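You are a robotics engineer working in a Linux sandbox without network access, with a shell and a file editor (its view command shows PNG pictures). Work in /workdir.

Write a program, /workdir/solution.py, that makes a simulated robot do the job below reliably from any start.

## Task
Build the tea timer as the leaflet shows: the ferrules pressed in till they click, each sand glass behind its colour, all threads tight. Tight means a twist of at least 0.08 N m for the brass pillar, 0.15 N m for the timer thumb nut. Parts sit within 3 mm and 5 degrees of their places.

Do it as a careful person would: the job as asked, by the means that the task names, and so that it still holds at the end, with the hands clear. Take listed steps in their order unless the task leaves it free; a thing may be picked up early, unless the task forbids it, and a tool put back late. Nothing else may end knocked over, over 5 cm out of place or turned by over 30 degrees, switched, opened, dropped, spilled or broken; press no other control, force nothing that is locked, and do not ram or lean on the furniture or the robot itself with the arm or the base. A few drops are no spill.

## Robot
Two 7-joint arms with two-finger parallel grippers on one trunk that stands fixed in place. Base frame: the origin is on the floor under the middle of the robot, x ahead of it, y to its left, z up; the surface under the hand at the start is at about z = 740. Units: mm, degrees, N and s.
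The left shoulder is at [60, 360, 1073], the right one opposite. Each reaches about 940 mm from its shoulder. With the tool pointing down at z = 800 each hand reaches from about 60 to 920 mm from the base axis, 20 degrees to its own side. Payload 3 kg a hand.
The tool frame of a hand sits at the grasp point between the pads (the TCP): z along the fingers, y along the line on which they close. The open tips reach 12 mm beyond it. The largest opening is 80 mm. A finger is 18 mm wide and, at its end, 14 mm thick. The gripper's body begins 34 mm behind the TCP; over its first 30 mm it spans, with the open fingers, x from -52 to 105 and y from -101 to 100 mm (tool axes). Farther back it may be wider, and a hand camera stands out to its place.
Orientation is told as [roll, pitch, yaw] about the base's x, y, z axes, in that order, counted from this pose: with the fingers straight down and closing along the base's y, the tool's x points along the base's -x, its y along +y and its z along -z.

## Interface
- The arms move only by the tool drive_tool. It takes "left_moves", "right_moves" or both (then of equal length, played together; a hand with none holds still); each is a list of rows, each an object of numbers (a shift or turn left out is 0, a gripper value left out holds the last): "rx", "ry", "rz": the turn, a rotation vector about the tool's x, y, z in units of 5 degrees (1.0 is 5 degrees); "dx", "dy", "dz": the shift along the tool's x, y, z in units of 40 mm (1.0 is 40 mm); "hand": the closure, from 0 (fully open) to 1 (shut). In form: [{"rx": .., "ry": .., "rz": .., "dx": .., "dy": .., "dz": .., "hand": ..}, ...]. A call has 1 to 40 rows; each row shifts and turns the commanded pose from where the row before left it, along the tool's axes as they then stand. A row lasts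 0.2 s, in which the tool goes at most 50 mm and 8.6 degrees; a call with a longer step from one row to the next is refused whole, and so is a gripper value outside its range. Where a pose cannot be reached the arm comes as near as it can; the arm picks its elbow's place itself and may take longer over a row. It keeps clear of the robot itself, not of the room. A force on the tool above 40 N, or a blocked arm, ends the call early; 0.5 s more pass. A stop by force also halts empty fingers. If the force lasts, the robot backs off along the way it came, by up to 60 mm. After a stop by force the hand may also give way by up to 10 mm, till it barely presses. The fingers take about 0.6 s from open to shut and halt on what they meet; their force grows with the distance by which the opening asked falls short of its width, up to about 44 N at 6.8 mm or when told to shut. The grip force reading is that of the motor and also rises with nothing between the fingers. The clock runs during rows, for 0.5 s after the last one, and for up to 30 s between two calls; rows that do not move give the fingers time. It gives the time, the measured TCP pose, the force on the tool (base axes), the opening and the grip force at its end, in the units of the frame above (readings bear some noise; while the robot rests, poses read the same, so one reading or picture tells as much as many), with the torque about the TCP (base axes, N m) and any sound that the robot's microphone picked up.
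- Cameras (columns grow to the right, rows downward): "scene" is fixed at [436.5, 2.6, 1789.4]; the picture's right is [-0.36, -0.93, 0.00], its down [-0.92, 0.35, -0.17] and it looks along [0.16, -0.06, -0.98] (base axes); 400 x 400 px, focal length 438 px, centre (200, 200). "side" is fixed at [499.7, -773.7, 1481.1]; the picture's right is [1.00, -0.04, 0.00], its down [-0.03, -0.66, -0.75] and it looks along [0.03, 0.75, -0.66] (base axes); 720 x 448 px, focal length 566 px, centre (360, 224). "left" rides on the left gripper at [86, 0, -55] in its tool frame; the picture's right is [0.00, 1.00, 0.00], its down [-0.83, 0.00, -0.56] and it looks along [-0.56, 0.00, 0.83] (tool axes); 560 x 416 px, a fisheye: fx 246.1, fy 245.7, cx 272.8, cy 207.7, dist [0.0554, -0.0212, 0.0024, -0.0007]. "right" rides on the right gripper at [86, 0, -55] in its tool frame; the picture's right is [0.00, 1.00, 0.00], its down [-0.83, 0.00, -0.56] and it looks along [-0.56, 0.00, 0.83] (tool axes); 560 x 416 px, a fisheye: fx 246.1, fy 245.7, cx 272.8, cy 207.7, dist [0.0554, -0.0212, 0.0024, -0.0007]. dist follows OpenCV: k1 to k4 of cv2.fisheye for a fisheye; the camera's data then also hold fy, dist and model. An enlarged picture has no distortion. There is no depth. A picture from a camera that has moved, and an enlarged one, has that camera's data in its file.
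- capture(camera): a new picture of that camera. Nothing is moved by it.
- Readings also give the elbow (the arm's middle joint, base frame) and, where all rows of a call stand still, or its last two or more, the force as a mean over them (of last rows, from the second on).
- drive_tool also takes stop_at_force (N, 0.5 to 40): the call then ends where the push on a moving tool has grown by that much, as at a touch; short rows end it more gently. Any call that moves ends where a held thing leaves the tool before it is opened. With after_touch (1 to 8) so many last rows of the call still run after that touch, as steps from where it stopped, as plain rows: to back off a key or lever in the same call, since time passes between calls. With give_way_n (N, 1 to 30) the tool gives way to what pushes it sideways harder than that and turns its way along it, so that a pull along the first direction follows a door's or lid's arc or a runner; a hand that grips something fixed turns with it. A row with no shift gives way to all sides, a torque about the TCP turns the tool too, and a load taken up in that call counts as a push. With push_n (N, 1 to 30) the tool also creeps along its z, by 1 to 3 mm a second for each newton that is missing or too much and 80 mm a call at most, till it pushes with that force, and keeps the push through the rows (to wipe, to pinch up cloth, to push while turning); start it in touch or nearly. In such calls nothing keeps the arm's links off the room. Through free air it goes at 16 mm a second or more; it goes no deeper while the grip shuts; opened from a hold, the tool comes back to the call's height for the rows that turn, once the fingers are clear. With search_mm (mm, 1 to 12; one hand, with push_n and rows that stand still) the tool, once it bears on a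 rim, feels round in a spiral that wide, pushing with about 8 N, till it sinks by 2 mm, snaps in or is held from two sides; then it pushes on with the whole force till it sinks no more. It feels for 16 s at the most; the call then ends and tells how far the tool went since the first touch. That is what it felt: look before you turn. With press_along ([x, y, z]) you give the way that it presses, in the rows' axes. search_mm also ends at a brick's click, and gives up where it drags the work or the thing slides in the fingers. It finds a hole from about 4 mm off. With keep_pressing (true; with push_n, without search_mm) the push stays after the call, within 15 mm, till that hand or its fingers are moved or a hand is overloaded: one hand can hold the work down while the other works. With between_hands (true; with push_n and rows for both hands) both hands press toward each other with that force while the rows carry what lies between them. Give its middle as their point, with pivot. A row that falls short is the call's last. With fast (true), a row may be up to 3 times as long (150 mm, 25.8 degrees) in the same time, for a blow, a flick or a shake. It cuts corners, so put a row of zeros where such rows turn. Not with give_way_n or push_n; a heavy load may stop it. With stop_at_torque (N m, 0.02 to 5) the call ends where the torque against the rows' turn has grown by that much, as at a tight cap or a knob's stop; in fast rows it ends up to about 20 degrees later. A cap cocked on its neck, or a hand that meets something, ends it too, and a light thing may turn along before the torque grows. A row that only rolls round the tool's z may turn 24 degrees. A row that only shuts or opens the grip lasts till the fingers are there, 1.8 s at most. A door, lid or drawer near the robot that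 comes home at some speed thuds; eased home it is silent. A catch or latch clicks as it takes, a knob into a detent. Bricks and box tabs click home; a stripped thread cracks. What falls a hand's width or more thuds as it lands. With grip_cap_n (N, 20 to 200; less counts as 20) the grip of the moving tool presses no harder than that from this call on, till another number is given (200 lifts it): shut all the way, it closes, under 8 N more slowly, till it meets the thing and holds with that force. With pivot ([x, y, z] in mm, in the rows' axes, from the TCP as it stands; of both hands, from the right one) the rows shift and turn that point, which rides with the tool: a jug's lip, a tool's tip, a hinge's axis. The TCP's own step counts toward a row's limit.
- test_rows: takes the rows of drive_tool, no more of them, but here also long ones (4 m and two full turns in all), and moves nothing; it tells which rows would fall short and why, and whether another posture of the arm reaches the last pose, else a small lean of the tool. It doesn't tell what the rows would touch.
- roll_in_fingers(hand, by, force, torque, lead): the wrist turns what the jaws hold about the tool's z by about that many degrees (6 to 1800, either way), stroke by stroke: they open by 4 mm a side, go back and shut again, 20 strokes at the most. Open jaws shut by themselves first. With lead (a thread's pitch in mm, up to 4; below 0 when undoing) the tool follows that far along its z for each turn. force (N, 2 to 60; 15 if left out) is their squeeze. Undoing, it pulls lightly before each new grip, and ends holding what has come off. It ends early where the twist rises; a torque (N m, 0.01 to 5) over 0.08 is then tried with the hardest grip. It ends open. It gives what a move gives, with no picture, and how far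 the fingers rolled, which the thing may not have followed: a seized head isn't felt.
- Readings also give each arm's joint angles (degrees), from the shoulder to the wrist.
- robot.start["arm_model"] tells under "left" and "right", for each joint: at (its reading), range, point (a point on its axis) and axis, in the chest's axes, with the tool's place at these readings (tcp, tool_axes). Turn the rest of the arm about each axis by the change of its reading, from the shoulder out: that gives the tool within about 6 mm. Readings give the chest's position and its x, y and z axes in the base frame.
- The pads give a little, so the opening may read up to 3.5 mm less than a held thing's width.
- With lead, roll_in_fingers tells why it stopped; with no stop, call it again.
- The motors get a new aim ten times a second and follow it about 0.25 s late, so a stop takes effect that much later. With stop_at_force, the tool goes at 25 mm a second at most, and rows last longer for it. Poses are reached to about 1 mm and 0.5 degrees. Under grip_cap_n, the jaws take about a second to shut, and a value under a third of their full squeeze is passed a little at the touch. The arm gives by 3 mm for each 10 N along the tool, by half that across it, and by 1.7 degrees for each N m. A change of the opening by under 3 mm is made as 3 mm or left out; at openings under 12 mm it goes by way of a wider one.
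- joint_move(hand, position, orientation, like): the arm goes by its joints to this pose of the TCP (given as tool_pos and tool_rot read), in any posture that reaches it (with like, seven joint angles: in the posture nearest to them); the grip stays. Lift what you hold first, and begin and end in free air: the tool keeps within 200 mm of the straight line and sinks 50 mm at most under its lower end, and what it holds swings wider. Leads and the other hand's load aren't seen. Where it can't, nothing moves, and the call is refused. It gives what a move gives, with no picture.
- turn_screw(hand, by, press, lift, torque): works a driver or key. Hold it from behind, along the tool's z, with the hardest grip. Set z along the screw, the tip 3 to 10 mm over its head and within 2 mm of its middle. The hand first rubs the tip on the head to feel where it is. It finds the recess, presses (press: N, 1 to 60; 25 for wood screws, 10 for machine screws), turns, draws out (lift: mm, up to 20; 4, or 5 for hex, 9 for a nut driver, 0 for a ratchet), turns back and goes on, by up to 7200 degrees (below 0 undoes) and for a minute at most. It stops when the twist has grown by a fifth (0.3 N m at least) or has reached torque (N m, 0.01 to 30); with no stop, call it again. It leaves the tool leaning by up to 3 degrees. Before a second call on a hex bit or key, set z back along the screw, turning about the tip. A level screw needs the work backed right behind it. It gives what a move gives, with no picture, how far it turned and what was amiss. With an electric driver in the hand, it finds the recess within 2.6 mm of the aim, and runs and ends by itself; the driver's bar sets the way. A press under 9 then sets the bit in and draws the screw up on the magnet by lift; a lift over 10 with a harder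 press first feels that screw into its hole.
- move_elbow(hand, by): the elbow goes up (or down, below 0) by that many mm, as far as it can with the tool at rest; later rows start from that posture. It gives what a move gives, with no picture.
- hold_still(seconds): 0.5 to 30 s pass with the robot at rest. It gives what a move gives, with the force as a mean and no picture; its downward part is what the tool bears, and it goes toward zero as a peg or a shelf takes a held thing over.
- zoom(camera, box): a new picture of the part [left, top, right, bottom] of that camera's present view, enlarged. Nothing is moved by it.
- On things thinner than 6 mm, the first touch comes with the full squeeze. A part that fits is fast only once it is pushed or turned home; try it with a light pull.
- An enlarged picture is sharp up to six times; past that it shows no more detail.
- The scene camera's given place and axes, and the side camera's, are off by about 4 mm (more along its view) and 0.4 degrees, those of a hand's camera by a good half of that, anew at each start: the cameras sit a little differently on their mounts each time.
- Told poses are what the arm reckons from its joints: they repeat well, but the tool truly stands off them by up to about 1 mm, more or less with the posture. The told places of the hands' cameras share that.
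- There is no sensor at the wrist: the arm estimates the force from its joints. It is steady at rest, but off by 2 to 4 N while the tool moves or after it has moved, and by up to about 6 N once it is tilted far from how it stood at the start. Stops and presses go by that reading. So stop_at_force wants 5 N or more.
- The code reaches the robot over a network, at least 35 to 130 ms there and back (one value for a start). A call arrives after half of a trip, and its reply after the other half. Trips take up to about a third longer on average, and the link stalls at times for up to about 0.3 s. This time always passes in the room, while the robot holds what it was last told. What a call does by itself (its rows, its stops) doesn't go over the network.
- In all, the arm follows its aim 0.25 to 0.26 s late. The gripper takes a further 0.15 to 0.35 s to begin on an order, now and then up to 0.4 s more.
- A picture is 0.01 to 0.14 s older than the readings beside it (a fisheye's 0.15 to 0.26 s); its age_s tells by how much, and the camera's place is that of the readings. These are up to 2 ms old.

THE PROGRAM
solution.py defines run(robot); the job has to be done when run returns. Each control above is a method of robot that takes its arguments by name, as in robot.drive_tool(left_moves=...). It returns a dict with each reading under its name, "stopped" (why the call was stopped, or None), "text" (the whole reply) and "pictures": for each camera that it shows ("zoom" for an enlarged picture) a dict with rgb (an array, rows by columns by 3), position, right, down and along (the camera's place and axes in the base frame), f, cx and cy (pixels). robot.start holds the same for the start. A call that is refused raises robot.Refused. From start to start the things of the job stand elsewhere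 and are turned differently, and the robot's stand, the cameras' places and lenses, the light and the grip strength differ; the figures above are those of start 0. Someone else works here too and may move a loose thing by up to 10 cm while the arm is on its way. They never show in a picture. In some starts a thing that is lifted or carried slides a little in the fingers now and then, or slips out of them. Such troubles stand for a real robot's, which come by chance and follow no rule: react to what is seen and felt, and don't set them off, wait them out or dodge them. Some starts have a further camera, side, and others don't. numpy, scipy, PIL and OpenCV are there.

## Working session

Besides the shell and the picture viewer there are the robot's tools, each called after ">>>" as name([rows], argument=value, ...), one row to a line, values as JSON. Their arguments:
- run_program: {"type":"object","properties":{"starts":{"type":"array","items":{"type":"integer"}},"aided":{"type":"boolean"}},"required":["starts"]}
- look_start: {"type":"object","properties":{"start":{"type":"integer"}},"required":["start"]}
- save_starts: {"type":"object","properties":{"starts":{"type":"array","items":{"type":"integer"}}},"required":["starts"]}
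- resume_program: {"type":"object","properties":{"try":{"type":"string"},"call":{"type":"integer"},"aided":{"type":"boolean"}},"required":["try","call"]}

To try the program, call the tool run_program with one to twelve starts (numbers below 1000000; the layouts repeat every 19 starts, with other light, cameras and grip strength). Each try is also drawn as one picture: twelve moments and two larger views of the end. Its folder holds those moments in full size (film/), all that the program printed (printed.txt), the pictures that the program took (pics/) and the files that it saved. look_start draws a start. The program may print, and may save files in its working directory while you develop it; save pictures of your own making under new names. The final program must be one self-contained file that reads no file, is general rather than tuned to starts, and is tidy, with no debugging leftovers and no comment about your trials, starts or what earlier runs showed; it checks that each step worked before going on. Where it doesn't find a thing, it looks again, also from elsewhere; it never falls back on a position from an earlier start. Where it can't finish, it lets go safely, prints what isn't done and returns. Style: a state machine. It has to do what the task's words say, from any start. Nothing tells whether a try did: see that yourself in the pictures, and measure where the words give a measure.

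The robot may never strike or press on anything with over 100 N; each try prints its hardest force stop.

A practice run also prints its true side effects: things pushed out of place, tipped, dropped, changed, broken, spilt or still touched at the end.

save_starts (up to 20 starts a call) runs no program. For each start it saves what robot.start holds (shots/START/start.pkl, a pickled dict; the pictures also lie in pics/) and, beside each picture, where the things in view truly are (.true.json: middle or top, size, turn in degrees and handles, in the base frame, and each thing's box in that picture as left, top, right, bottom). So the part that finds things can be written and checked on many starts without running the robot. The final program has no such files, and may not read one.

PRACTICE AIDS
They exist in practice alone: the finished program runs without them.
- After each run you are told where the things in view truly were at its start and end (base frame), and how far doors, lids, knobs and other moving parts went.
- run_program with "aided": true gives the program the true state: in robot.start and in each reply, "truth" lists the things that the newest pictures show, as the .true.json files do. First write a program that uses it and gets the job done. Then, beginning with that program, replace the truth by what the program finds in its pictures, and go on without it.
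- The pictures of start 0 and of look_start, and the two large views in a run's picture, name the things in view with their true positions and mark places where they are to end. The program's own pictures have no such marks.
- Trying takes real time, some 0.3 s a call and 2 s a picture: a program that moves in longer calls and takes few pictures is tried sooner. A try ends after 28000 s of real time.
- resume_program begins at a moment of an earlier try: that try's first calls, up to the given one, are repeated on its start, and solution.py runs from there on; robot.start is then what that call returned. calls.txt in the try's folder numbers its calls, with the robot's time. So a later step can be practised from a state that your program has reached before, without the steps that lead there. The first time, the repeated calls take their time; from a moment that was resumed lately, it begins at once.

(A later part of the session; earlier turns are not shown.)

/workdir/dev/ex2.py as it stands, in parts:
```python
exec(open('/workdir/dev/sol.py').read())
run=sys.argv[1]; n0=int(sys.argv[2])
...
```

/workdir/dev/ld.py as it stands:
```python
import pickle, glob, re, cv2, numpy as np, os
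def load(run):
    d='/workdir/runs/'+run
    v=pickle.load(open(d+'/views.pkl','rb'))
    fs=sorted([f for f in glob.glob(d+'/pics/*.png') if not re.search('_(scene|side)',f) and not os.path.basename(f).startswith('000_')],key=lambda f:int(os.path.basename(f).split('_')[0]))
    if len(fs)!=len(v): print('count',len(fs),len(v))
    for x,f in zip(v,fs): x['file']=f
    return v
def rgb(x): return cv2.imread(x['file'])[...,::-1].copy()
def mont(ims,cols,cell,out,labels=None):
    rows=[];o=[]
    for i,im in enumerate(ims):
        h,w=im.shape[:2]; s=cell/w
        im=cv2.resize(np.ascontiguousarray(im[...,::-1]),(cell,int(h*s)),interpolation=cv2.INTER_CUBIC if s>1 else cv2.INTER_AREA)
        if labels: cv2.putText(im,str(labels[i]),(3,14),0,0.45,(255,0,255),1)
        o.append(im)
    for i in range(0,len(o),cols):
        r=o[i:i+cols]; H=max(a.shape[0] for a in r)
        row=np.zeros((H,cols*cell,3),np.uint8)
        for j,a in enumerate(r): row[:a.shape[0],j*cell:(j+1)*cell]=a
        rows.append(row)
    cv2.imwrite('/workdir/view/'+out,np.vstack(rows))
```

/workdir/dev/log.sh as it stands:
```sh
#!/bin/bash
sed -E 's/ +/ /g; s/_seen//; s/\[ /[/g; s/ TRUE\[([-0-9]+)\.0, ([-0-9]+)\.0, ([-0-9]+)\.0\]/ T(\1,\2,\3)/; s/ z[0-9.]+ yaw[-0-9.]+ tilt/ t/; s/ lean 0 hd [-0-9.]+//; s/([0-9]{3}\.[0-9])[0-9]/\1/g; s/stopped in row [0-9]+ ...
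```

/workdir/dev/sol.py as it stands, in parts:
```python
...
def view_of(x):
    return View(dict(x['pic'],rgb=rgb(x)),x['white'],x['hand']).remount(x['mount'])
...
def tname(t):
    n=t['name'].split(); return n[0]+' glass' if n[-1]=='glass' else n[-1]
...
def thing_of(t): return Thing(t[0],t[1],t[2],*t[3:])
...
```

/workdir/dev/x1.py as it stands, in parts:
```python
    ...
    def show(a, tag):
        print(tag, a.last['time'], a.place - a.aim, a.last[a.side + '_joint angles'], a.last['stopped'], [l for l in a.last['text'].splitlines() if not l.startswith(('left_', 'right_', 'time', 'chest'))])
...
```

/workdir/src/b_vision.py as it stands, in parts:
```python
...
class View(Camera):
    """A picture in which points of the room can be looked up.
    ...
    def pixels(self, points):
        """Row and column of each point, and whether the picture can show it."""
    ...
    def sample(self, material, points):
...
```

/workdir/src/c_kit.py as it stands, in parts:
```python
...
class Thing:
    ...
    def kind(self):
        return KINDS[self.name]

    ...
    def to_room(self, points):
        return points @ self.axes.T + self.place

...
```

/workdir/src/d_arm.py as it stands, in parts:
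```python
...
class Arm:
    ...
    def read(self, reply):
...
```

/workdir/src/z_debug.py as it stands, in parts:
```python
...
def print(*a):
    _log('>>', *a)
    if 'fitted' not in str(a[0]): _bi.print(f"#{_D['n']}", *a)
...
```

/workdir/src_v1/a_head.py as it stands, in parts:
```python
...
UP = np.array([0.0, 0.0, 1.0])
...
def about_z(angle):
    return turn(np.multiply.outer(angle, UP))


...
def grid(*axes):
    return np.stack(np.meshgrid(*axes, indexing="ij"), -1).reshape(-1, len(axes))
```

```bash
cd /workdir; dev/log.sh 018_start8 | cut -c1-200 | head -22; echo; dev/log.sh 018_start5 | cut -c1-200 | awk '/#39[0-9]/,/#54[0-9]/' | head -50; echo; dev/log.sh 018_start17 | cut -c1-200 | grep -B8 -A8 "was stopped" | head -30
```

```text
/workdir/runs/018_start8
 #23 31s survey: base(655,104) bar(545,-146) pilla(759,-183) pilla(778,-258) ferru(647,205) ferru(481,142) ferru(581,254) green(740,287) red g(717,339) yello(762,236) nut(723,-56) nut(823,38) board(76
 #49 calibrate: [0.79 1.84 0.63 0.1 0.05 -0.03] rms 0.15 [653.9 106.7] 2.3 T(654,107,756) t0
 #77 calibrate: [-1.57 2.14 3.06 -0.09 -0.15 -0.04] rms 0.18 [654.3 106.0] 2.8 T(654,107,756) t0
 #77 132s calibrate: CHOOSE
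 #77 132s choose: pillar -78.0 right cost 0 angles [0. 0. 55.] open 32
 #82 standing: pillar mid[758.0 -179.8 803.6] z749.6 T(758,-180,804) t0 sc0.82
>> grasp: the pillar is not in the fingers
 #91 167 drive p[420.3, 20.7, 841.4] F[0.7, 0.4, 2.6] gap 5.2 TOUCH row 31 
 #92 168 drive p[420.5, 20.4, 841.4] F[2.0, 0.6, 0.4] gap 5.2 TOUCH row 3 
>> recover: the right arm was stopped: the force on the tool changed by as much as was asked; the commanded pose now lies on the row's line, as far along as the tool got
 #97 180 drive p[419.7, 21.1, 841.2] F[0.0, 0.7, 1.1] gap 5.2 TOUCH row 31 
 #98 181 drive p[419.9, 20.7, 841.2] F[-1.1, -0.2, 2.4] gap 5.2 TOUCH row 3 
>> recover: the right arm was stopped: the force on the tool changed by as much as was asked; the commanded pose now lies on the row's line, as far along as the tool got
 #103 193 drive p[420.4, 21.6, 841.2] F[0.3, -0.6, 0.4] gap 5.2 TOUCH row 31 
 #104 194 drive p[420.4, 21.7, 841.2] F[1.7, 0.6, 1.1] gap 5.2 TOUCH row 3 
>> recover: the right arm was stopped: the force on the tool changed by as much as was asked; the commanded pose now lies on the row's line, as far along as the tool got
 #109 205 drive p[419.9, 20.5, 841.1] F[0.9, 1.1, 1.6] gap 5.2 TOUCH row 31 
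 #110 207 drive p[420.0, 20.6, 841.0] F[0.6, 1.4, 1.3] gap 5.2 TOUCH row 3 
>> recover: the right arm was stopped: the force on the tool changed by as much as was asked; the commanded pose now lies on the row's line, as far along as the tool got
 #115 218 drive p[421.0, 20.5, 840.9] F[0.4, 1.2, 2.0] gap 5.2 TOUCH row 31 
 #116 220 drive p[420.6, 20.5, 840.8] F[-0.2, 0.0, 1.3] gap 5.2 TOUCH row 3 

 #390 846 drive p[670.8, -88.0, 841.1] F[-0.7, 0.4, 1.7] gap 19.7 TOUCH row 10 
 #391 847s insert: INSPECT
 #396 base: [707.6 -91.38] 164.2 sc0.93 T(706,-91,756) z740.0 yaw164
 #396 sunk: red glass mid[670.2 -87.05 804.5] z759.6 T(669,-87,804) t0 sc0.93
>> red glass fitted
 #396 850s inspect: CHOOSE left
 #396 850s choose: bar 0 right cost 4 angles [0. 0. 1.93] open 50
 #401 base: [706.6 -90.57] 164.6 sc0.92 T(706,-91,756) z740.0 yaw164
 #405 standing: bar mid[505.2 -193.3 747.9] z740.5 T(505,-193,747) t0 sc0.99
>> grasp: the bar is not in the fingers
 #435 913s survey: base(707,-91) nut(583,-68) nut(541,-23) board(752,-238) holde(837,156) bar(475,-121) leafl(960,-200) cpu5
 #435 913s calibrate: CHOOSE
 #435 913s choose: bar 0 right cost 4 angles [0. 0. 0.4] open 50
 #438 base: [706.2 -90.9 ] 164.6 sc0.91 T(706,-91,756) z740.0 yaw164
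 #442 standing: bar mid[473.9 -121.1 747.5] z740.0 T(474,-121,747) t0 sc0.90
 #450 glasses: True [0.96, 0.99, 0.89]
 #452 held: foot [-0.34 0. 13.18] -> [-0.19 0.04 13.19] turn [-0.01 0.04 0.02] gap 35.7 mid[686.7 -164.2 911.7] sc0.69,0.75 T(687,-165,912) t0
 #456 948s bring: miss [0.04 0.29 -0.21] off [-0.04 0.29] lean 0.1
 #457 950 drive p[704.4, -96.4, 880.1] F[0.7, -1.3, -1.6] gap 35.7 TOUCH row 7 
 #458 954 drive p[704.7, -96.8, 857.1] F[1.0, -1.7, 0.0] gap 35.7 TOUCH row 18 
 #459 956s insert: INSPECT
 #464 base: [706.6 -90.71] 164.9 sc0.87 T(706,-91,756) z740.0 yaw164
 #464 sunk: bar mid[705.0 -96.36 851.6] z844.1 T(705,-97,852) t0 sc0.87
>> bar fitted
 #464 960s inspect: CHOOSE right
 #464 960s choose: nut -78.0 right cost 3 angles [0. 0. -10.] open 35
 #468 standing: nut mid[543.3 -22.46 748.6] z740.1 T(543,-23,748) t0 sc0.86
 #476 base: [706.1 -91.09] 164.6 sc0.93 T(706,-91,756) z740.0 yaw164
 #478 held: foot [-0.16 -0. 16.26] -> [0.96 -0.03 16.05] turn [-0. -0.4 -0. ] gap 21.0 mid[779.7 -116.3 911.5] sc0.72,0.76 T(780,-117,911) t1
 #481 base: [706.3 -90.93] 164.6 sc0.93 T(706,-91,756) z740.0 yaw164
 #483 984s bring: miss [-0.12 -0.21 -0.16] off [0.12 -0.21] lean 0.1
 #484 986 drive p[780.8, -118.0, 884.5] F[0.6, -1.3, -1.0] gap 21.0 TOUCH row 7 
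 #485 988 drive p[780.5, -118.2, 881.6] F[1.0, -1.1, -0.4] gap 21.0 TOUCH row 5 
 #486 989s insert: INSPECT
 #491 base: [706.7 -90.96] 165.0 sc0.82 T(706,-91,756) z740.0 yaw165
 #491 sunk: nut mid[780.4 -117.2 872.4] z863.9 T(780,-118,873) t0 sc0.91
 #491 993s inspect: SCREW right
 #495 1059 roll_ p[778.9, -117.2, 876.9] F[0.2, 0.2, -1.4] gap 34.4 950.0 
 #496 1121 roll_ p[779.0, -118.8, 873.7] F[1.2, -1.1, -2.0] gap 34.4 900.0 
 #497 1169 roll_ p[779.5, -119.2, 872.5] F[0.3, -0.3, -1.6] gap 33.8 420.0 TIGHT 
 #502 base: [707.2 -91.5 ] 164.3 sc0.80 T(707,-92,756) z740.0 yaw164
 #502 sunk: nut mid[780.3 -118.5 866.9] z858.5 T(780,-120,867) t0 sc0.82
>> nut fitted
 #502 1174s inspect: CHOOSE right
 #502 1174s choose: nut 78.0 left cost 17 angles [-0. -12. -45.] open 35
 #507 standing: nut mid[583.8 -67.11 748.5] z740.1 T(583,-67,748) t0 sc0.89
 #508 1191 drive p[584.0, -67.8, 807.6] F[-0.5, 0.2, 0.5] gap 35.7 TOUCH row 7 
 #509 1192 drive p[584.3, -67.9, 807.9] F[-1.3, -2.2, 0.8] gap 35.7 TOUCH row 3 
>> grasp: the left arm was stopped: the force on the tool changed by as much as was asked; the commanded pose now lies on the row's line, as far along as the tool got
 #535 1228s survey: base(707,-92) nut(584,-67) board(752,-238) holde(837,156) leafl(950,-180)

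 #578 base: [684.0 -73.91] -172.8 sc0.93 T(685,-74,756) z740.0 yaw-17
 #578 sunk: nut mid[762.2 -69.81 867.5] z859.0 T(763,-70,867) t0 sc0.93
>> nut fitted
 #578 1268s inspect: CHOOSE right
 #578 1268s choose: nut 78.0 left cost 6 angles [0. 0. 5.] open 35
 #584 standing: nut mid[547.4 -61.23 748.5] z740.0 T(548,-61,748) t0 sc0.88
 #585 1284 drive p[546.7, -63.6, 813.8] F[-1.9, -0.6, 1.3] gap 33.8 TOUCH row 5 
 #586 1285 drive p[547.1, -64.1, 813.6] F[-1.6, 0.4, 2.9] gap 33.8 TOUCH row 3 
>> grasp: the left arm was stopped: the force on the tool changed by as much as was asked; the commanded pose now lies on the row's line, as far along as the tool got
 #612 1322s survey: base(684,-74) nut(547,-61) board(807,-260) holde(819,130) leafl(1050,20)
 #612 1322s calibrate: CHOOSE
 #612 1322s choose: nut 78.0 left cost 7 angles [0. 0. 5.] open 35
 #616 standing: nut mid[547.6 -61.03 748.5] z740.0 T(548,-61,748) t0 sc0.89
 #624 base: [684.9 -73.69] -172.6 sc1.00 T(685,-74,756) z740.0 yaw-17
 #626 held: foot [-0.57 -0. 16.06] -> [0.48 0.3 16.98] turn [-0.04 1.01 -0. ] gap 21.3 mid[607.5 -89.03 911.1] sc0.85,0.76 T(607,-89,912) t0
 #629 base: [684.9 -73.61] -172.7 sc1.00 T(685,-74,756) z740.0 yaw-17
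 #631 1352s bring: miss [0.35 -0.6 -0.62] off [-0.36 -0.6 ] lean 0.2
```

```bash
cd /workdir; dev/log.sh 018_start7 | cut -c1-200 | awk '/#18[0-9]/,/#585/' | grep -v "base: " | head -90
```

```text
 #180 482 drive p[631.5, 112.8, 786.4] F[-1.0, -0.5, 3.1] gap 0.0 TOUCH row 13 
 #182 486 drive p[632.8, 112.7, 784.9] F[-1.5, -0.1, 3.9] gap 0.0 TOUCH row 13 ['heard: snap']
 #188 sunk: ferrule mid[631.8 112.9 765.3] z756.4 T(631,113,764) t0 sc0.85
>> ferrule fitted
 #188 494s inspect: CHOOSE left
 #188 494s choose: ferrule 0 left cost 12 angles [0. 0. -30.] open 40
 #193 standing: ferrule mid[520.6 264.8 749.6] z740.7 T(521,265,749) t0 sc0.86
>> grasp: the ferrule is not in the fingers
 #223 547s survey: base(629,75) bar(433,-14) ferru(479,163) green(661,371) red g(673,426) yello(649,318) nut(489,103) nut(642,249) board(742,-18) ferru(607,232,749,l0?) holde(661,372) leafl(920,40)
 #223 547s calibrate: CHOOSE
 #223 547s choose: EXAMINE
 #235 examine_views: ferrule mid[608.5 231.9 749. ] z740.0 T(608,232,749) t0 sc0.77 way 0.261
 #235 567s choose: ferrule 0 left cost 13 angles [0. 0. 55.] open 40
 #239 standing: ferrule mid[608.7 231.9 749.2] z740.2 T(608,232,749) t0 sc0.85
 #249 held: foot [0.01 0. 20.78] -> [-0.85 -0.08 21.14] turn [0.02 0.95 -0. ] gap 25.8 mid[636.3 75.11 911.4] sc0.76,0.77 T(636,75,911) t0
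 #254 608s bring: miss [-0.22 0.01 0.72] off [0.23 0. ] lean 0.3
 #255 610 drive p[635.2, 76.8, 782.1] F[-0.6, 0.5, -0.5] gap 25.8 TOUCH row 6 
 #256 611 drive p[635.1, 76.8, 782.0] F[-0.8, 0.6, -0.2] gap 25.8 TOUCH row 3 
 #259 615s bring: miss [-0.84 -0.55 -0.37] off [-0.17 -0.56] lean 0.3
 #260 617 drive p[634.2, 77.3, 778.0] F[-0.4, -1.0, -0.2] gap 25.8 TOUCH row 9 
 #261 618s insert: INSPECT
 #266 sunk: ferrule mid[634.8 76.14 766.3] z757.3 T(635,76,765) t0 sc0.92
 #266 625s inspect: PRESS left
 #270 633 drive p[635.1, 75.0, 786.1] F[-1.0, 0.0, 0.3] gap 0.0 TOUCH row 12 
 #272 637 drive p[636.0, 75.7, 784.9] F[-1.4, -0.9, 2.0] gap 0.3 the force on the tool passed its limit at 40 N ['heard: snap']
 #278 sunk: ferrule mid[635. 75.99 765.1] z756.1 T(634,76,764) t0 sc0.92
>> ferrule fitted
 #278 645s inspect: CHOOSE left
 #278 645s choose: ferrule 37 right cost 28 angles [0. 0. 70.] open 40
 #284 standing: ferrule mid[478.5 160.8 749.4] z740.5 T(478,161,749) t0 sc0.78
 #289 670 drive p[478.8, 160.8, 924.5] F[0.1, 1.5, 1.8] gap 0.0 the held thing left the tool; the commanded pose is now the measured one ['heard: thud']
>> grasp: the part slipped out of the right hand
 #315 708s survey: base(629,75) bar(433,-14) green(661,371) red g(673,426) yello(649,318) nut(489,103) nut(642,249) board(742,-18) holde(661,372) ferru(499,160,749,l0?) leafl(920,40) cpu5
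 #315 708s calibrate: CHOOSE
 #315 708s choose: EXAMINE
 #327 examine_views: ferrule mid[503.0 159.8 753.7] z753.9 lean 91 hd -178.8 T(503,160,754) t90 sc0.73 way 0.081
 #327 729s choose: RESCUE
 #334 753s lift: left cost 6 at [499.0 159.7 757.5 ] [0. -24. 1.2] gap 26.2
 #339 769 drive p[480.4, 237.9, 758.7] F[-0.6, -1.7, 0.5] gap 25.8 TOUCH row 15 
 #340 770 drive p[480.4, 237.8, 758.7] F[-0.5, -2.0, 0.6] gap 25.8 TOUCH row 3 
 #342 773s set_down: [480. 240. 740.] [0. 49.9 -60.1]
 #342 773s choose: EXAMINE
 #355 examine_views: ferrule mid[480.1 238.0 749. ] z740.0 T(480,238,749) t0 sc0.62 way 0.196
 #355 793s choose: ferrule 37 right cost 28 angles [0. 0. 75.] open 40
 #361 standing: ferrule mid[480.5 238.5 749.4 ] z740.4 T(480,238,749) t0 sc0.78
 #371 held: foot [-0.33 -0. 20.7 ] -> [-0.32 -0.28 20.18] turn [0.04 0.46 -0. ] gap 25.8 mid[638.9 40.18 911.7] sc0.81,0.83 T(639,40,911) t0
 #376 839s bring: miss [-0.17 0.64 -0.51] off [0.17 0.64] lean 0.4
 #377 841 drive p[637.2, 39.0, 781.1] F[0.6, 0.8, 1.5] gap 25.8 TOUCH row 7 
 #378 842 drive p[637.2, 38.9, 781.0] F[0.8, 0.9, 1.8] gap 25.8 TOUCH row 3 
 #381 846s bring: miss [-0.02 -0.26 -0.12] off [-0.98 -0.26] lean 0.1
 #382 848 drive p[637.3, 38.2, 777.3] F[0.8, 0.7, 1.2] gap 25.8 TOUCH row 9 
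 #383 850s insert: INSPECT
 #388 sunk: ferrule mid[637.7 39.02 766. ] z757.0 T(637,39,765) t0 sc0.94
 #388 856s inspect: PRESS right
 #392 865 drive p[637.2, 39.3, 786.8] F[0.2, 0.6, 3.4] gap 0.0 TOUCH row 12 
 #394 869 drive p[639.0, 39.1, 785.8] F[1.6, 1.3, 3.3] gap 0.0 the force on the tool passed its limit at 41 N ['heard: snap']
 #400 sunk: ferrule mid[637.6 38.95 764.9] z755.9 T(637,39,764) t0 sc0.93
>> ferrule fitted
 #400 876s inspect: CHOOSE right
 #400 876s choose: green glass -37 left cost 1 angles [0. 0. -75.] open 34
 #406 standing: green glass mid[661.0 368.6 790.5] z745.6 T(661,369,791) t0 sc0.62
 #416 held: foot [-0.18 0. 82.31] -> [0.77 0.24 81.21] turn [0.06 0.19 -0. ] gap 20.1 mid[631.6 114.2 949.0] sc0.51,0.47 T(631,114,949) t0
 #421 910s bring: miss [-0.45 -0.4 -0.18] off [0.45 -0.4 ] lean 0.0
 #422 912 drive p[632.1, 111.7, 853.1] F[-0.8, -0.7, -1.1] gap 19.7 TOUCH row 7 
 #423 914 drive p[632.1, 111.9, 852.9] F[-0.6, -1.0, -0.8] gap 19.7 TOUCH row 4 
 #426 918s bring: miss [-0.05 0.34 0.42] off [-0.95 0.34] lean 0.0
 #427 920 drive p[632.5, 112.8, 852.8] F[0.1, -0.2, -0.5] gap 19.7 TOUCH row 7 
 #428 921 drive p[632.5, 112.7, 852.8] F[0.1, -0.2, -0.7] gap 19.7 TOUCH row 3 
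 #431 925s bring: miss [0.14 0.24 -0.48] off [0.86 0.24] lean 0.0
 #432 926 drive p[632.8, 111.1, 854.0] F[0.4, -0.6, -1.5] gap 19.7 TOUCH row 6 
 #433 928 drive p[632.8, 111.3, 853.8] F[0.6, -0.6, -1.9] gap 19.7 TOUCH row 3 
 #436 931s bring: miss [-0.06 -0.04 -0.08] off [0.05 -0.94] lean 0.0
 #437 935 drive p[631.4, 111.9, 840.8] F[0.3, -0.5, -0.3] gap 19.7 TOUCH row 14 
 #438 936s insert: INSPECT
 #443 sunk: green glass mid[632.0 112.4 804.1] z759.1 T(631,112,804) t0 sc0.65
>> green glass fitted
 #443 940s inspect: CHOOSE left
 #443 940s choose: yellow glass 0 left cost 0 angles [0. 0. -25.] open 34
 #447 standing: yellow glass mid[648.3 315.2 790.7] z745.7 T(648,315,791) t0 sc0.85
 #457 held: foot [0.02 0. 80.97] -> [0.58 -0.58 80.06] turn [0.4 0.33 -0. ] gap 19.7 mid[634.3 75.82 948.4] sc0.58,0.54 T(634,76,948) t0
 #462 968s bring: miss [-0.16 0.04 -0.23] off [0.16 0.04] lean 0.4
 #463 969 drive p[635.2, 76.5, 851.9] F[0.5, -1.9, -0.2] gap 19.7 TOUCH row 5 
 #464 972 drive p[635.0, 76.2, 839.9] F[0.1, -1.7, -0.2] gap 19.7 TOUCH row 11 
 #465 974s insert: INSPECT
 #470 sunk: yellow glass mid[635.2 75.9 804.4] z759.5 T(635,76,804) t0 sc0.62
>> yellow glass fitted
 #470 978s inspect: CHOOSE left
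 #470 978s choose: red glass 37 left cost 1 angles [0. 0. -15.] open 34
 #474 standing: red glass mid[674.0 422.3 790.6] z745.7 T(674,422,791) t0 sc0.60
 #484 held: foot [0.96 -0. 82.22] -> [1.14 0.58 81.05] turn [-0.06 0.18 -0. ] gap 20.1 mid[639.6 38.99 948.3] sc0.41,0.43 T(639,39,948) t1
```

```bash
cd /workdir; dev/log.sh 018_start7 | cut -c1-200 | awk '/#48[0-9]/,/#660/' | grep -v "base: " | head -40; cat > dev/show.py <<'E'
exec(open('/workdir/dev/sol.py').read())
# show.py RUN lo hi [material] : pictures with call numbers lo..hi, and their material maps
run=sys.argv[1]; lo,hi=int(sys.argv[2]),int(sys.argv[3]); mat=sys.argv[4] if len(sys.argv)>4 else None
X=[x for x in load(run) if lo<=x['n']<=hi][:8]
ims=[rgb(x) for x in X]; lab=[f"{x['n']} {x['side']} {x['state']}" for x in X]
if mat:
    for x in X:
        v=view_of(x); v.sample(mat,np.zeros((1,3))); ims.append(np.repeat((v.maps[mat]*255).astype(np.uint8)[...,None],3,-1)); lab.append('')
cols=len(X) if mat else min(len(X),4)
mont(ims,cols,min(400,1400//cols),'show.png',lab)
E
python dev/show.py 018_start7 520 548 walnut
```

```text
 #484 held: foot [0.96 -0. 82.22] -> [1.14 0.58 81.05] turn [-0.06 0.18 -0. ] gap 20.1 mid[639.6 38.99 948.3] sc0.41,0.43 T(639,39,948) t1
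 #489 1007s bring: miss [-0.02 -0.14 1.05] off [0.02 -0.14] lean 0.1
 #490 1010 drive p[637.6, 38.4, 841.0] F[0.1, -1.3, 0.5] gap 20.1 TOUCH row 12 
 #491 1011s insert: INSPECT
 #496 sunk: red glass mid[637.9 39.11 802.9] z758.0 T(637,39,804) t0 sc0.95
>> red glass fitted
 #496 1015s inspect: CHOOSE left
 #496 1015s choose: bar 0 left cost 4 angles [0. 0. -17.46] open 50
 #503 standing: None sc0.19
 #503 1026s choose: EXAMINE
 #517 examine_views: bar mid[433.2 -17.27 747.1] z739.7 T(433,-17,747) t0 sc0.67
 #517 1049s choose: bar 0 left cost 4 angles [-0.03 -0.01 -16.59] open 50
 #526 standing: bar mid[433.4 -17.2 747.1] z739.7 T(433,-17,747) t0 sc0.27
 #534 glasses: True [0.74, 0.92, 0.8]
 #536 held: foot [0.36 0. 13.52] -> [-1.39 -0.03 13.37] turn [0. 9.07 0.01] gap 35.7 mid[566.1 66.8 910.8] sc0.31,0.40 T(565,69,911) t0
 #540 1092s bring: miss [-0.64 0.57 0.28] off [0.68 0.57] lean 0.2
 #541 1095 drive p[634.2, 77.5, 871.6] F[2.0, -4.1, -3.3] gap 35.7 TOUCH row 13 
 #542 1097 drive p[634.3, 77.8, 871.3] F[2.9, -4.7, -3.6] gap 35.7 TOUCH row 4 
 #543 1098s insert: INSPECT
 #548 sunk: None sc0.90
>> inspect: the bar is not in its slot
 #572 1137s survey: base(629,76) nut(489,103) nut(642,249) board(742,-18) leafl(920,40) holde(661,372) bar(654,-507,810,l40?) cpu8
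 #572 1137s calibrate: CHOOSE
 #572 1137s choose: EXAMINE
 #584 examine_views: None sc-0.00 T(634,76,852) t0
>> examine: no bar lies where one was thought to be
 #608 1197s survey: base(629,76) nut(489,103) nut(642,249) board(742,-18) leafl(920,40) holde(661,372) bar(887,-117,782,l30?) cpu6
 #608 1197s calibrate: CHOOSE
 #608 1197s choose: EXAMINE
 #620 examine_views: None sc0.03 T(634,76,852) t0
>> examine: no bar lies where one was thought to be
 #645 1258s survey: base(629,76) nut(489,103) board(742,-18) holde(660,368) leafl(920,40) bar(892,-6,796,l40?) nut(880,65,855,l0?) cpu7
 #645 1258s calibrate: CHOOSE
 #645 1258s choose: EXAMINE
 #657 examine_views: None sc0.24 T(634,76,852) t0
>> examine: no bar lies where one was thought to be
 #681 1318s survey: base(629,76) nut(489,103) board(742,-18) nut(880,65,855,l0?) leafl(920,40) holde(660,368) bar(525,-513,796,l40?) cpu10
 #681 1318s calibrate: CHOOSE
 #681 1318s choose: EXAMINE
 #693 examine_views: None sc0.53 T(641,246,748) t0
```

View /workdir/view/show.png

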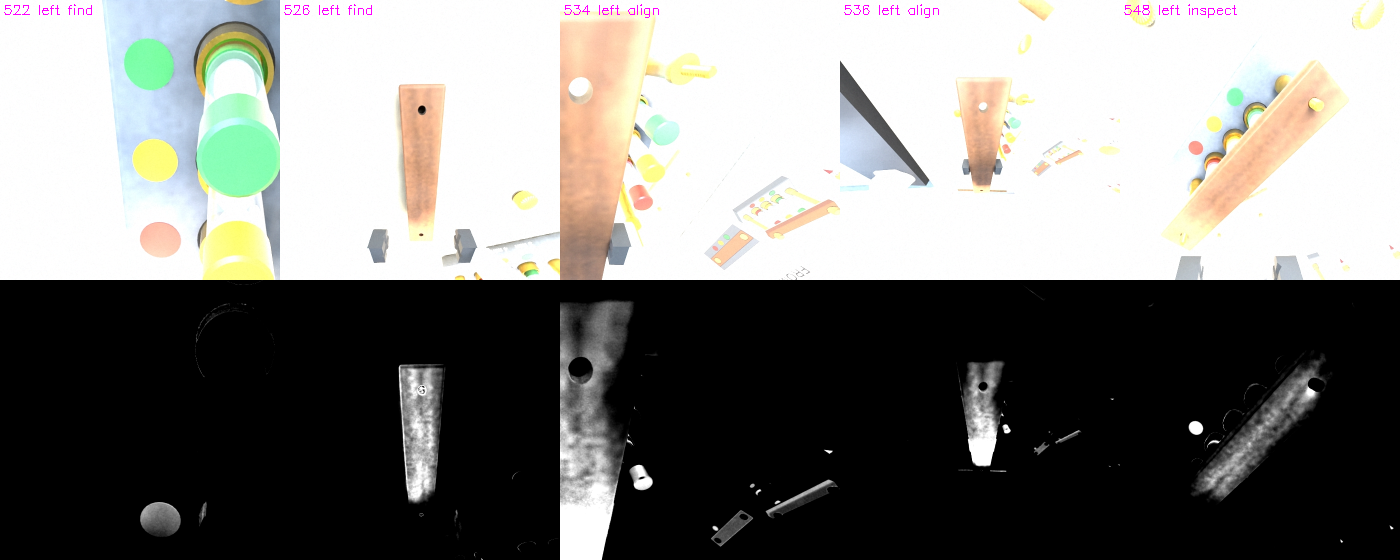

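```bash
cd /workdir; cat > dev/w1.py <<'E'
exec(open('/workdir/dev/sol.py').read())
import pickle
for d in sorted(glob.glob('/workdir/shots/*'),key=lambda d:int(d.split('/')[-1])):
    st=pickle.load(open(d+'/start.pkl','rb')); s=d.split('/')[-1]
    for c in ('scene','left','right'):
        v=View(st['pictures'][c]); g=math.exp(v.white[0])-10
        s+=f"  {c[0]}:{g:4.0f} {v.white[1]:5.2f} {v.white[2]:5.2f} sat{(st['pictures'][c]['rgb'].min(-1)>250).mean():.2f}"
    print(s)
E
python dev/w1.py
```

```text
0  s: 150  0.13  0.08 sat0.00  l: 168  0.15  0.07 sat0.00  r: 164  0.14  0.05 sat0.00
1  s: 146  0.09  0.03 sat0.00  l: 159  0.11  0.06 sat0.00  r: 176  0.17  0.13 sat0.00
2  s: 140  0.14  0.07 sat0.00  l: 142  0.14  0.05 sat0.00  r: 150  0.16  0.04 sat0.00
3  s: 153  0.11  0.05 sat0.00  l: 162  0.12  0.07 sat0.00  r: 157  0.14  0.09 sat0.00
4  s: 144  0.14  0.07 sat0.00  l: 160  0.16  0.10 sat0.00  r: 146  0.17  0.09 sat0.00
5  s: 194  0.17  0.10 sat0.03  l: 176  0.15  0.09 sat0.00  r: 175  0.16  0.09 sat0.00
6  s: 161  0.10 -0.02 sat0.00  l: 121  0.19  0.12 sat0.00  r: 146  0.17  0.10 sat0.00
7  s: 163  0.14  0.05 sat0.00  l: 254  0.00  0.00 sat0.76  r: 167  0.18  0.05 sat0.00
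8  s: 188  0.17  0.07 sat0.01  l: 179  0.18  0.08 sat0.00  r: 223  0.18  0.10 sat0.00
9  s: 174  0.16  0.12 sat0.03  l: 172  0.15  0.10 sat0.00  r: 187  0.16  0.09 sat0.00
10  s: 157  0.13  0.03 sat0.00  l: 161  0.15  0.06 sat0.00  r: 146  0.19  0.09 sat0.00
11  s: 168  0.16  0.08 sat0.02  l: 141  0.22  0.16 sat0.00  r: 160  0.16  0.08 sat0.00
12  s: 169  0.11  0.04 sat0.02  l: 163  0.15  0.05 sat0.00  r: 160  0.13  0.08 sat0.00
13  s: 170  0.17  0.07 sat0.02  l: 176  0.16  0.08 sat0.00  r: 181  0.16  0.03 sat0.00
14  s: 177  0.13  0.05 sat0.02  l: 109  0.19  0.09 sat0.00  r: 175  0.15  0.05 sat0.00
15  s: 181  0.16  0.05 sat0.04  l: 183  0.19  0.07 sat0.00  r: 156  0.18  0.09 sat0.00
16  s: 140  0.14  0.09 sat0.00  l: 146  0.17  0.11 sat0.00  r: 122  0.14  0.07 sat0.00
17  s: 170  0.17  0.12 sat0.00  l: 196  0.16  0.09 sat0.00  r: 171  0.19  0.08 sat0.00
18  s: 175  0.12  0.06 sat0.04  l: 148  0.14  0.10 sat0.00  r: 121  0.14  0.09 sat0.00
19  s: 169  0.13  0.03 sat0.00  l: 159  0.14  0.03 sat0.00  r: 162  0.17  0.08 sat0.00
20  s: 166  0.12  0.06 sat0.01  l: 173  0.15  0.08 sat0.00  r: 140  0.13  0.07 sat0.00
21  s: 180  0.14  0.04 sat0.02  l: 158  0.13  0.07 sat0.00  r: 156  0.16  0.09 sat0.00
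22  s: 144  0.19  0.14 sat0.00  l: 146  0.17  0.08 sat0.00  r: 147  0.17  0.05 sat0.00
23  s: 174  0.11  0.03 sat0.03  l: 157  0.11  0.04 sat0.00  r: 160  0.12  0.06 sat0.00
24  s: 170  0.17  0.15 sat0.00  l: 177  0.11  0.06 sat0.00  r: 192  0.11  0.06 sat0.00
25  s: 154  0.17  0.14 sat0.00  l: 188  0.12  0.07 sat0.00  r: 182  0.12  0.07 sat0.00
26  s: 169  0.15  0.09 sat0.03  l: 166  0.21  0.16 sat0.00  r: 146  0.22  0.16 sat0.00
27  s: 135  0.13  0.06 sat0.00  l: 164  0.17  0.08 sat0.00  r: 137  0.14  0.04 sat0.00
28  s: 137  0.13  0.05 sat0.00  l: 181  0.14  0.06 sat0.00  r: 165  0.13  0.09 sat0.00
29  s: 168  0.15  0.05 sat0.03  l: 149  0.17  0.07 sat0.00  r: 156  0.21  0.11 sat0.00
30  s: 145  0.19  0.11 sat0.00  l: 139  0.17  0.04 sat0.00  r: 139  0.14  0.06 sat0.00
31  s: 173  0.14  0.09 sat0.00  l: 167  0.11  0.06 sat0.00  r: 206  0.13  0.08 sat0.00
32  s: 170  0.19  0.11 sat0.00  l: 173  0.14  0.01 sat0.00  r: 195  0.18  0.08 sat0.00
33  s: 195  0.13  0.10 sat0.04  l: 182  0.15  0.10 sat0.00  r: 168  0.20  0.15 sat0.00
34  s: 167  0.17  0.09 sat0.01  l: 172  0.16  0.08 sat0.00  r: 161  0.12  0.03 sat0.00
35  s: 160  0.15  0.08 sat0.00  l: 152  0.17  0.09 sat0.00  r: 140  0.18  0.11 sat0.00
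36  s: 181  0.11  0.03 sat0.00  l: 202  0.12  0.01 sat0.00  r: 194  0.14  0.06 sat0.00
37  s: 173  0.14  0.08 sat0.04  l: 145  0.17  0.12 sat0.00  r: 141  0.17  0.07 sat0.00
45  s: 156  0.20  0.16 sat0.00  l: 154  0.17  0.10 sat0.00  r: 154  0.17  0.09 sat0.00
```

```bash
cd /workdir; cat > dev/w2.py <<'E'
exec(open('/workdir/dev/sol.py').read())
X={x['n']:x for x in load('018_start7')}
for n in (503,526,536,548):
    x=X[n]; v=view_of(x); T=[t for t in x['truth'] if tname(t)=='bar'][0]
    b=Thing('bar',np.array(T['centre'])-7.5*UP,about_z(T['yaw']))
    P=b.to_room(grid(np.array([-90,-60,-30,30,60,90.]),[-15,15.],[15.])); r,c,s=v.pixels(P)
    print(n,[ (tuple(int(q) for q in rgb(x)[a,b_])) for a,b_ in zip(r[s],c[s])])
# brass and beech in the same camera
for n,x in X.items():
    if x['side']=='left' and x['caller']=='find' and x['target'][0] in('pillar','ferrule'):
        v=view_of(x); t=thing_of(x['target']); P=t.to_room(t.kind.core); r,c,s=v.pixels(P)
        print(n,t.name,[ (tuple(int(q) for q in rgb(x)[a,b_])) for a,b_ in zip(r[s],c[s])])
E
python dev/w2.py; dev/log.sh 018_start7 | grep -E "standing|held|sunk|choose: [a-z]" | grep -oE "^ #[0-9]+|choose: [a-z]+ [a-z0-9. -]*(left|right)|standing|held|sunk|sc[0-9.,]+" | tr '\n' ' ' | sed 's/ #/\n#/g' | tr -s ' ' | tr '\n' ' ' | cut -c1-1500
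```

```text
503 [(255, 222, 186), (253, 213, 178), (255, 217, 173), (251, 212, 165), (255, 197, 155), (254, 209, 167), (249, 189, 154), (251, 202, 156), (253, 251, 209), (255, 255, 209), (255, 255, 226), (255, 254, 227)]
526 [(255, 197, 161), (255, 209, 178), (252, 186, 149), (254, 201, 159), (240, 178, 140), (255, 196, 156), (226, 171, 139), (254, 191, 149), (254, 250, 191), (255, 255, 190), (252, 252, 204), (255, 255, 205)]
536 [(252, 229, 194), (253, 237, 194), (244, 204, 169), (255, 217, 170), (235, 185, 148), (210, 162, 132), (255, 248, 235), (160, 131, 119), (253, 249, 211), (254, 223, 175)]
548 [(255, 248, 213), (255, 254, 215), (255, 234, 193), (255, 223, 178), (255, 233, 186), (255, 230, 184), (251, 213, 170), (253, 190, 151), (254, 254, 212), (255, 255, 194), (255, 255, 221)]
118 pillar [(255, 255, 109), (255, 255, 124), (255, 255, 199), (255, 255, 104)]
154 ferrule [(188, 123, 7), (255, 255, 137), (255, 250, 125), (252, 253, 109)]
193 ferrule [(224, 152, 33), (253, 238, 117), (255, 228, 118), (255, 255, 82)]
239 ferrule [(244, 177, 48), (253, 190, 11), (252, 199, 83), (255, 255, 157)]
 #76 choose: pillar -78.0 right  #81 standing sc0.79  #91 held sc0.83,0.89  #104 sunk sc0.78  #114 sunk sc0.78  #114 choose: pillar 78.0 left  #118 standing sc0.77  #128 held sc0.77,0.80  #140 sunk sc0.79  #150 sunk sc0.77  #150 choose: ferrule -37 left  #154 standing sc0.83  #164 held sc0.76,0.78  #176 sunk sc0.90  #188 sunk sc0.85  #188 choose: ferrule 0 left  #193 standing sc0.86  #235 choose: ferrule 0 left  #239 standing sc0.85  #249 held sc0.76,0.77  #266 sunk sc0.92  #278 sunk sc0.92  #278 choose: ferrule 37 right  #284 standing sc0.78  #289 held  #355 choose: ferrule 37 right  #361 standing sc0.78  #371 held sc0.81,0.83  #388 sunk sc0.94  #400 sunk sc0.93  #400 choose: green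 glass -37 left  #406 standing sc0.62  #416 held sc0.51,0.47  #443 sunk sc0.65  #443 choose: yellow glass 0 left  #447 standing sc0.85  #457 held sc0.58,0.54  #470 sunk sc0.62  #470 choose: red glass 37 left  #474 standing sc0.60  #484 held sc0.41,0.43  #496 sunk sc0.95  #496 choose: bar 0 left  #503 standing sc0.19  #517 choose: bar 0 left  #526 standing sc0.27  #536 held sc0.31,0.40  #548 sunk sc0.90 
```

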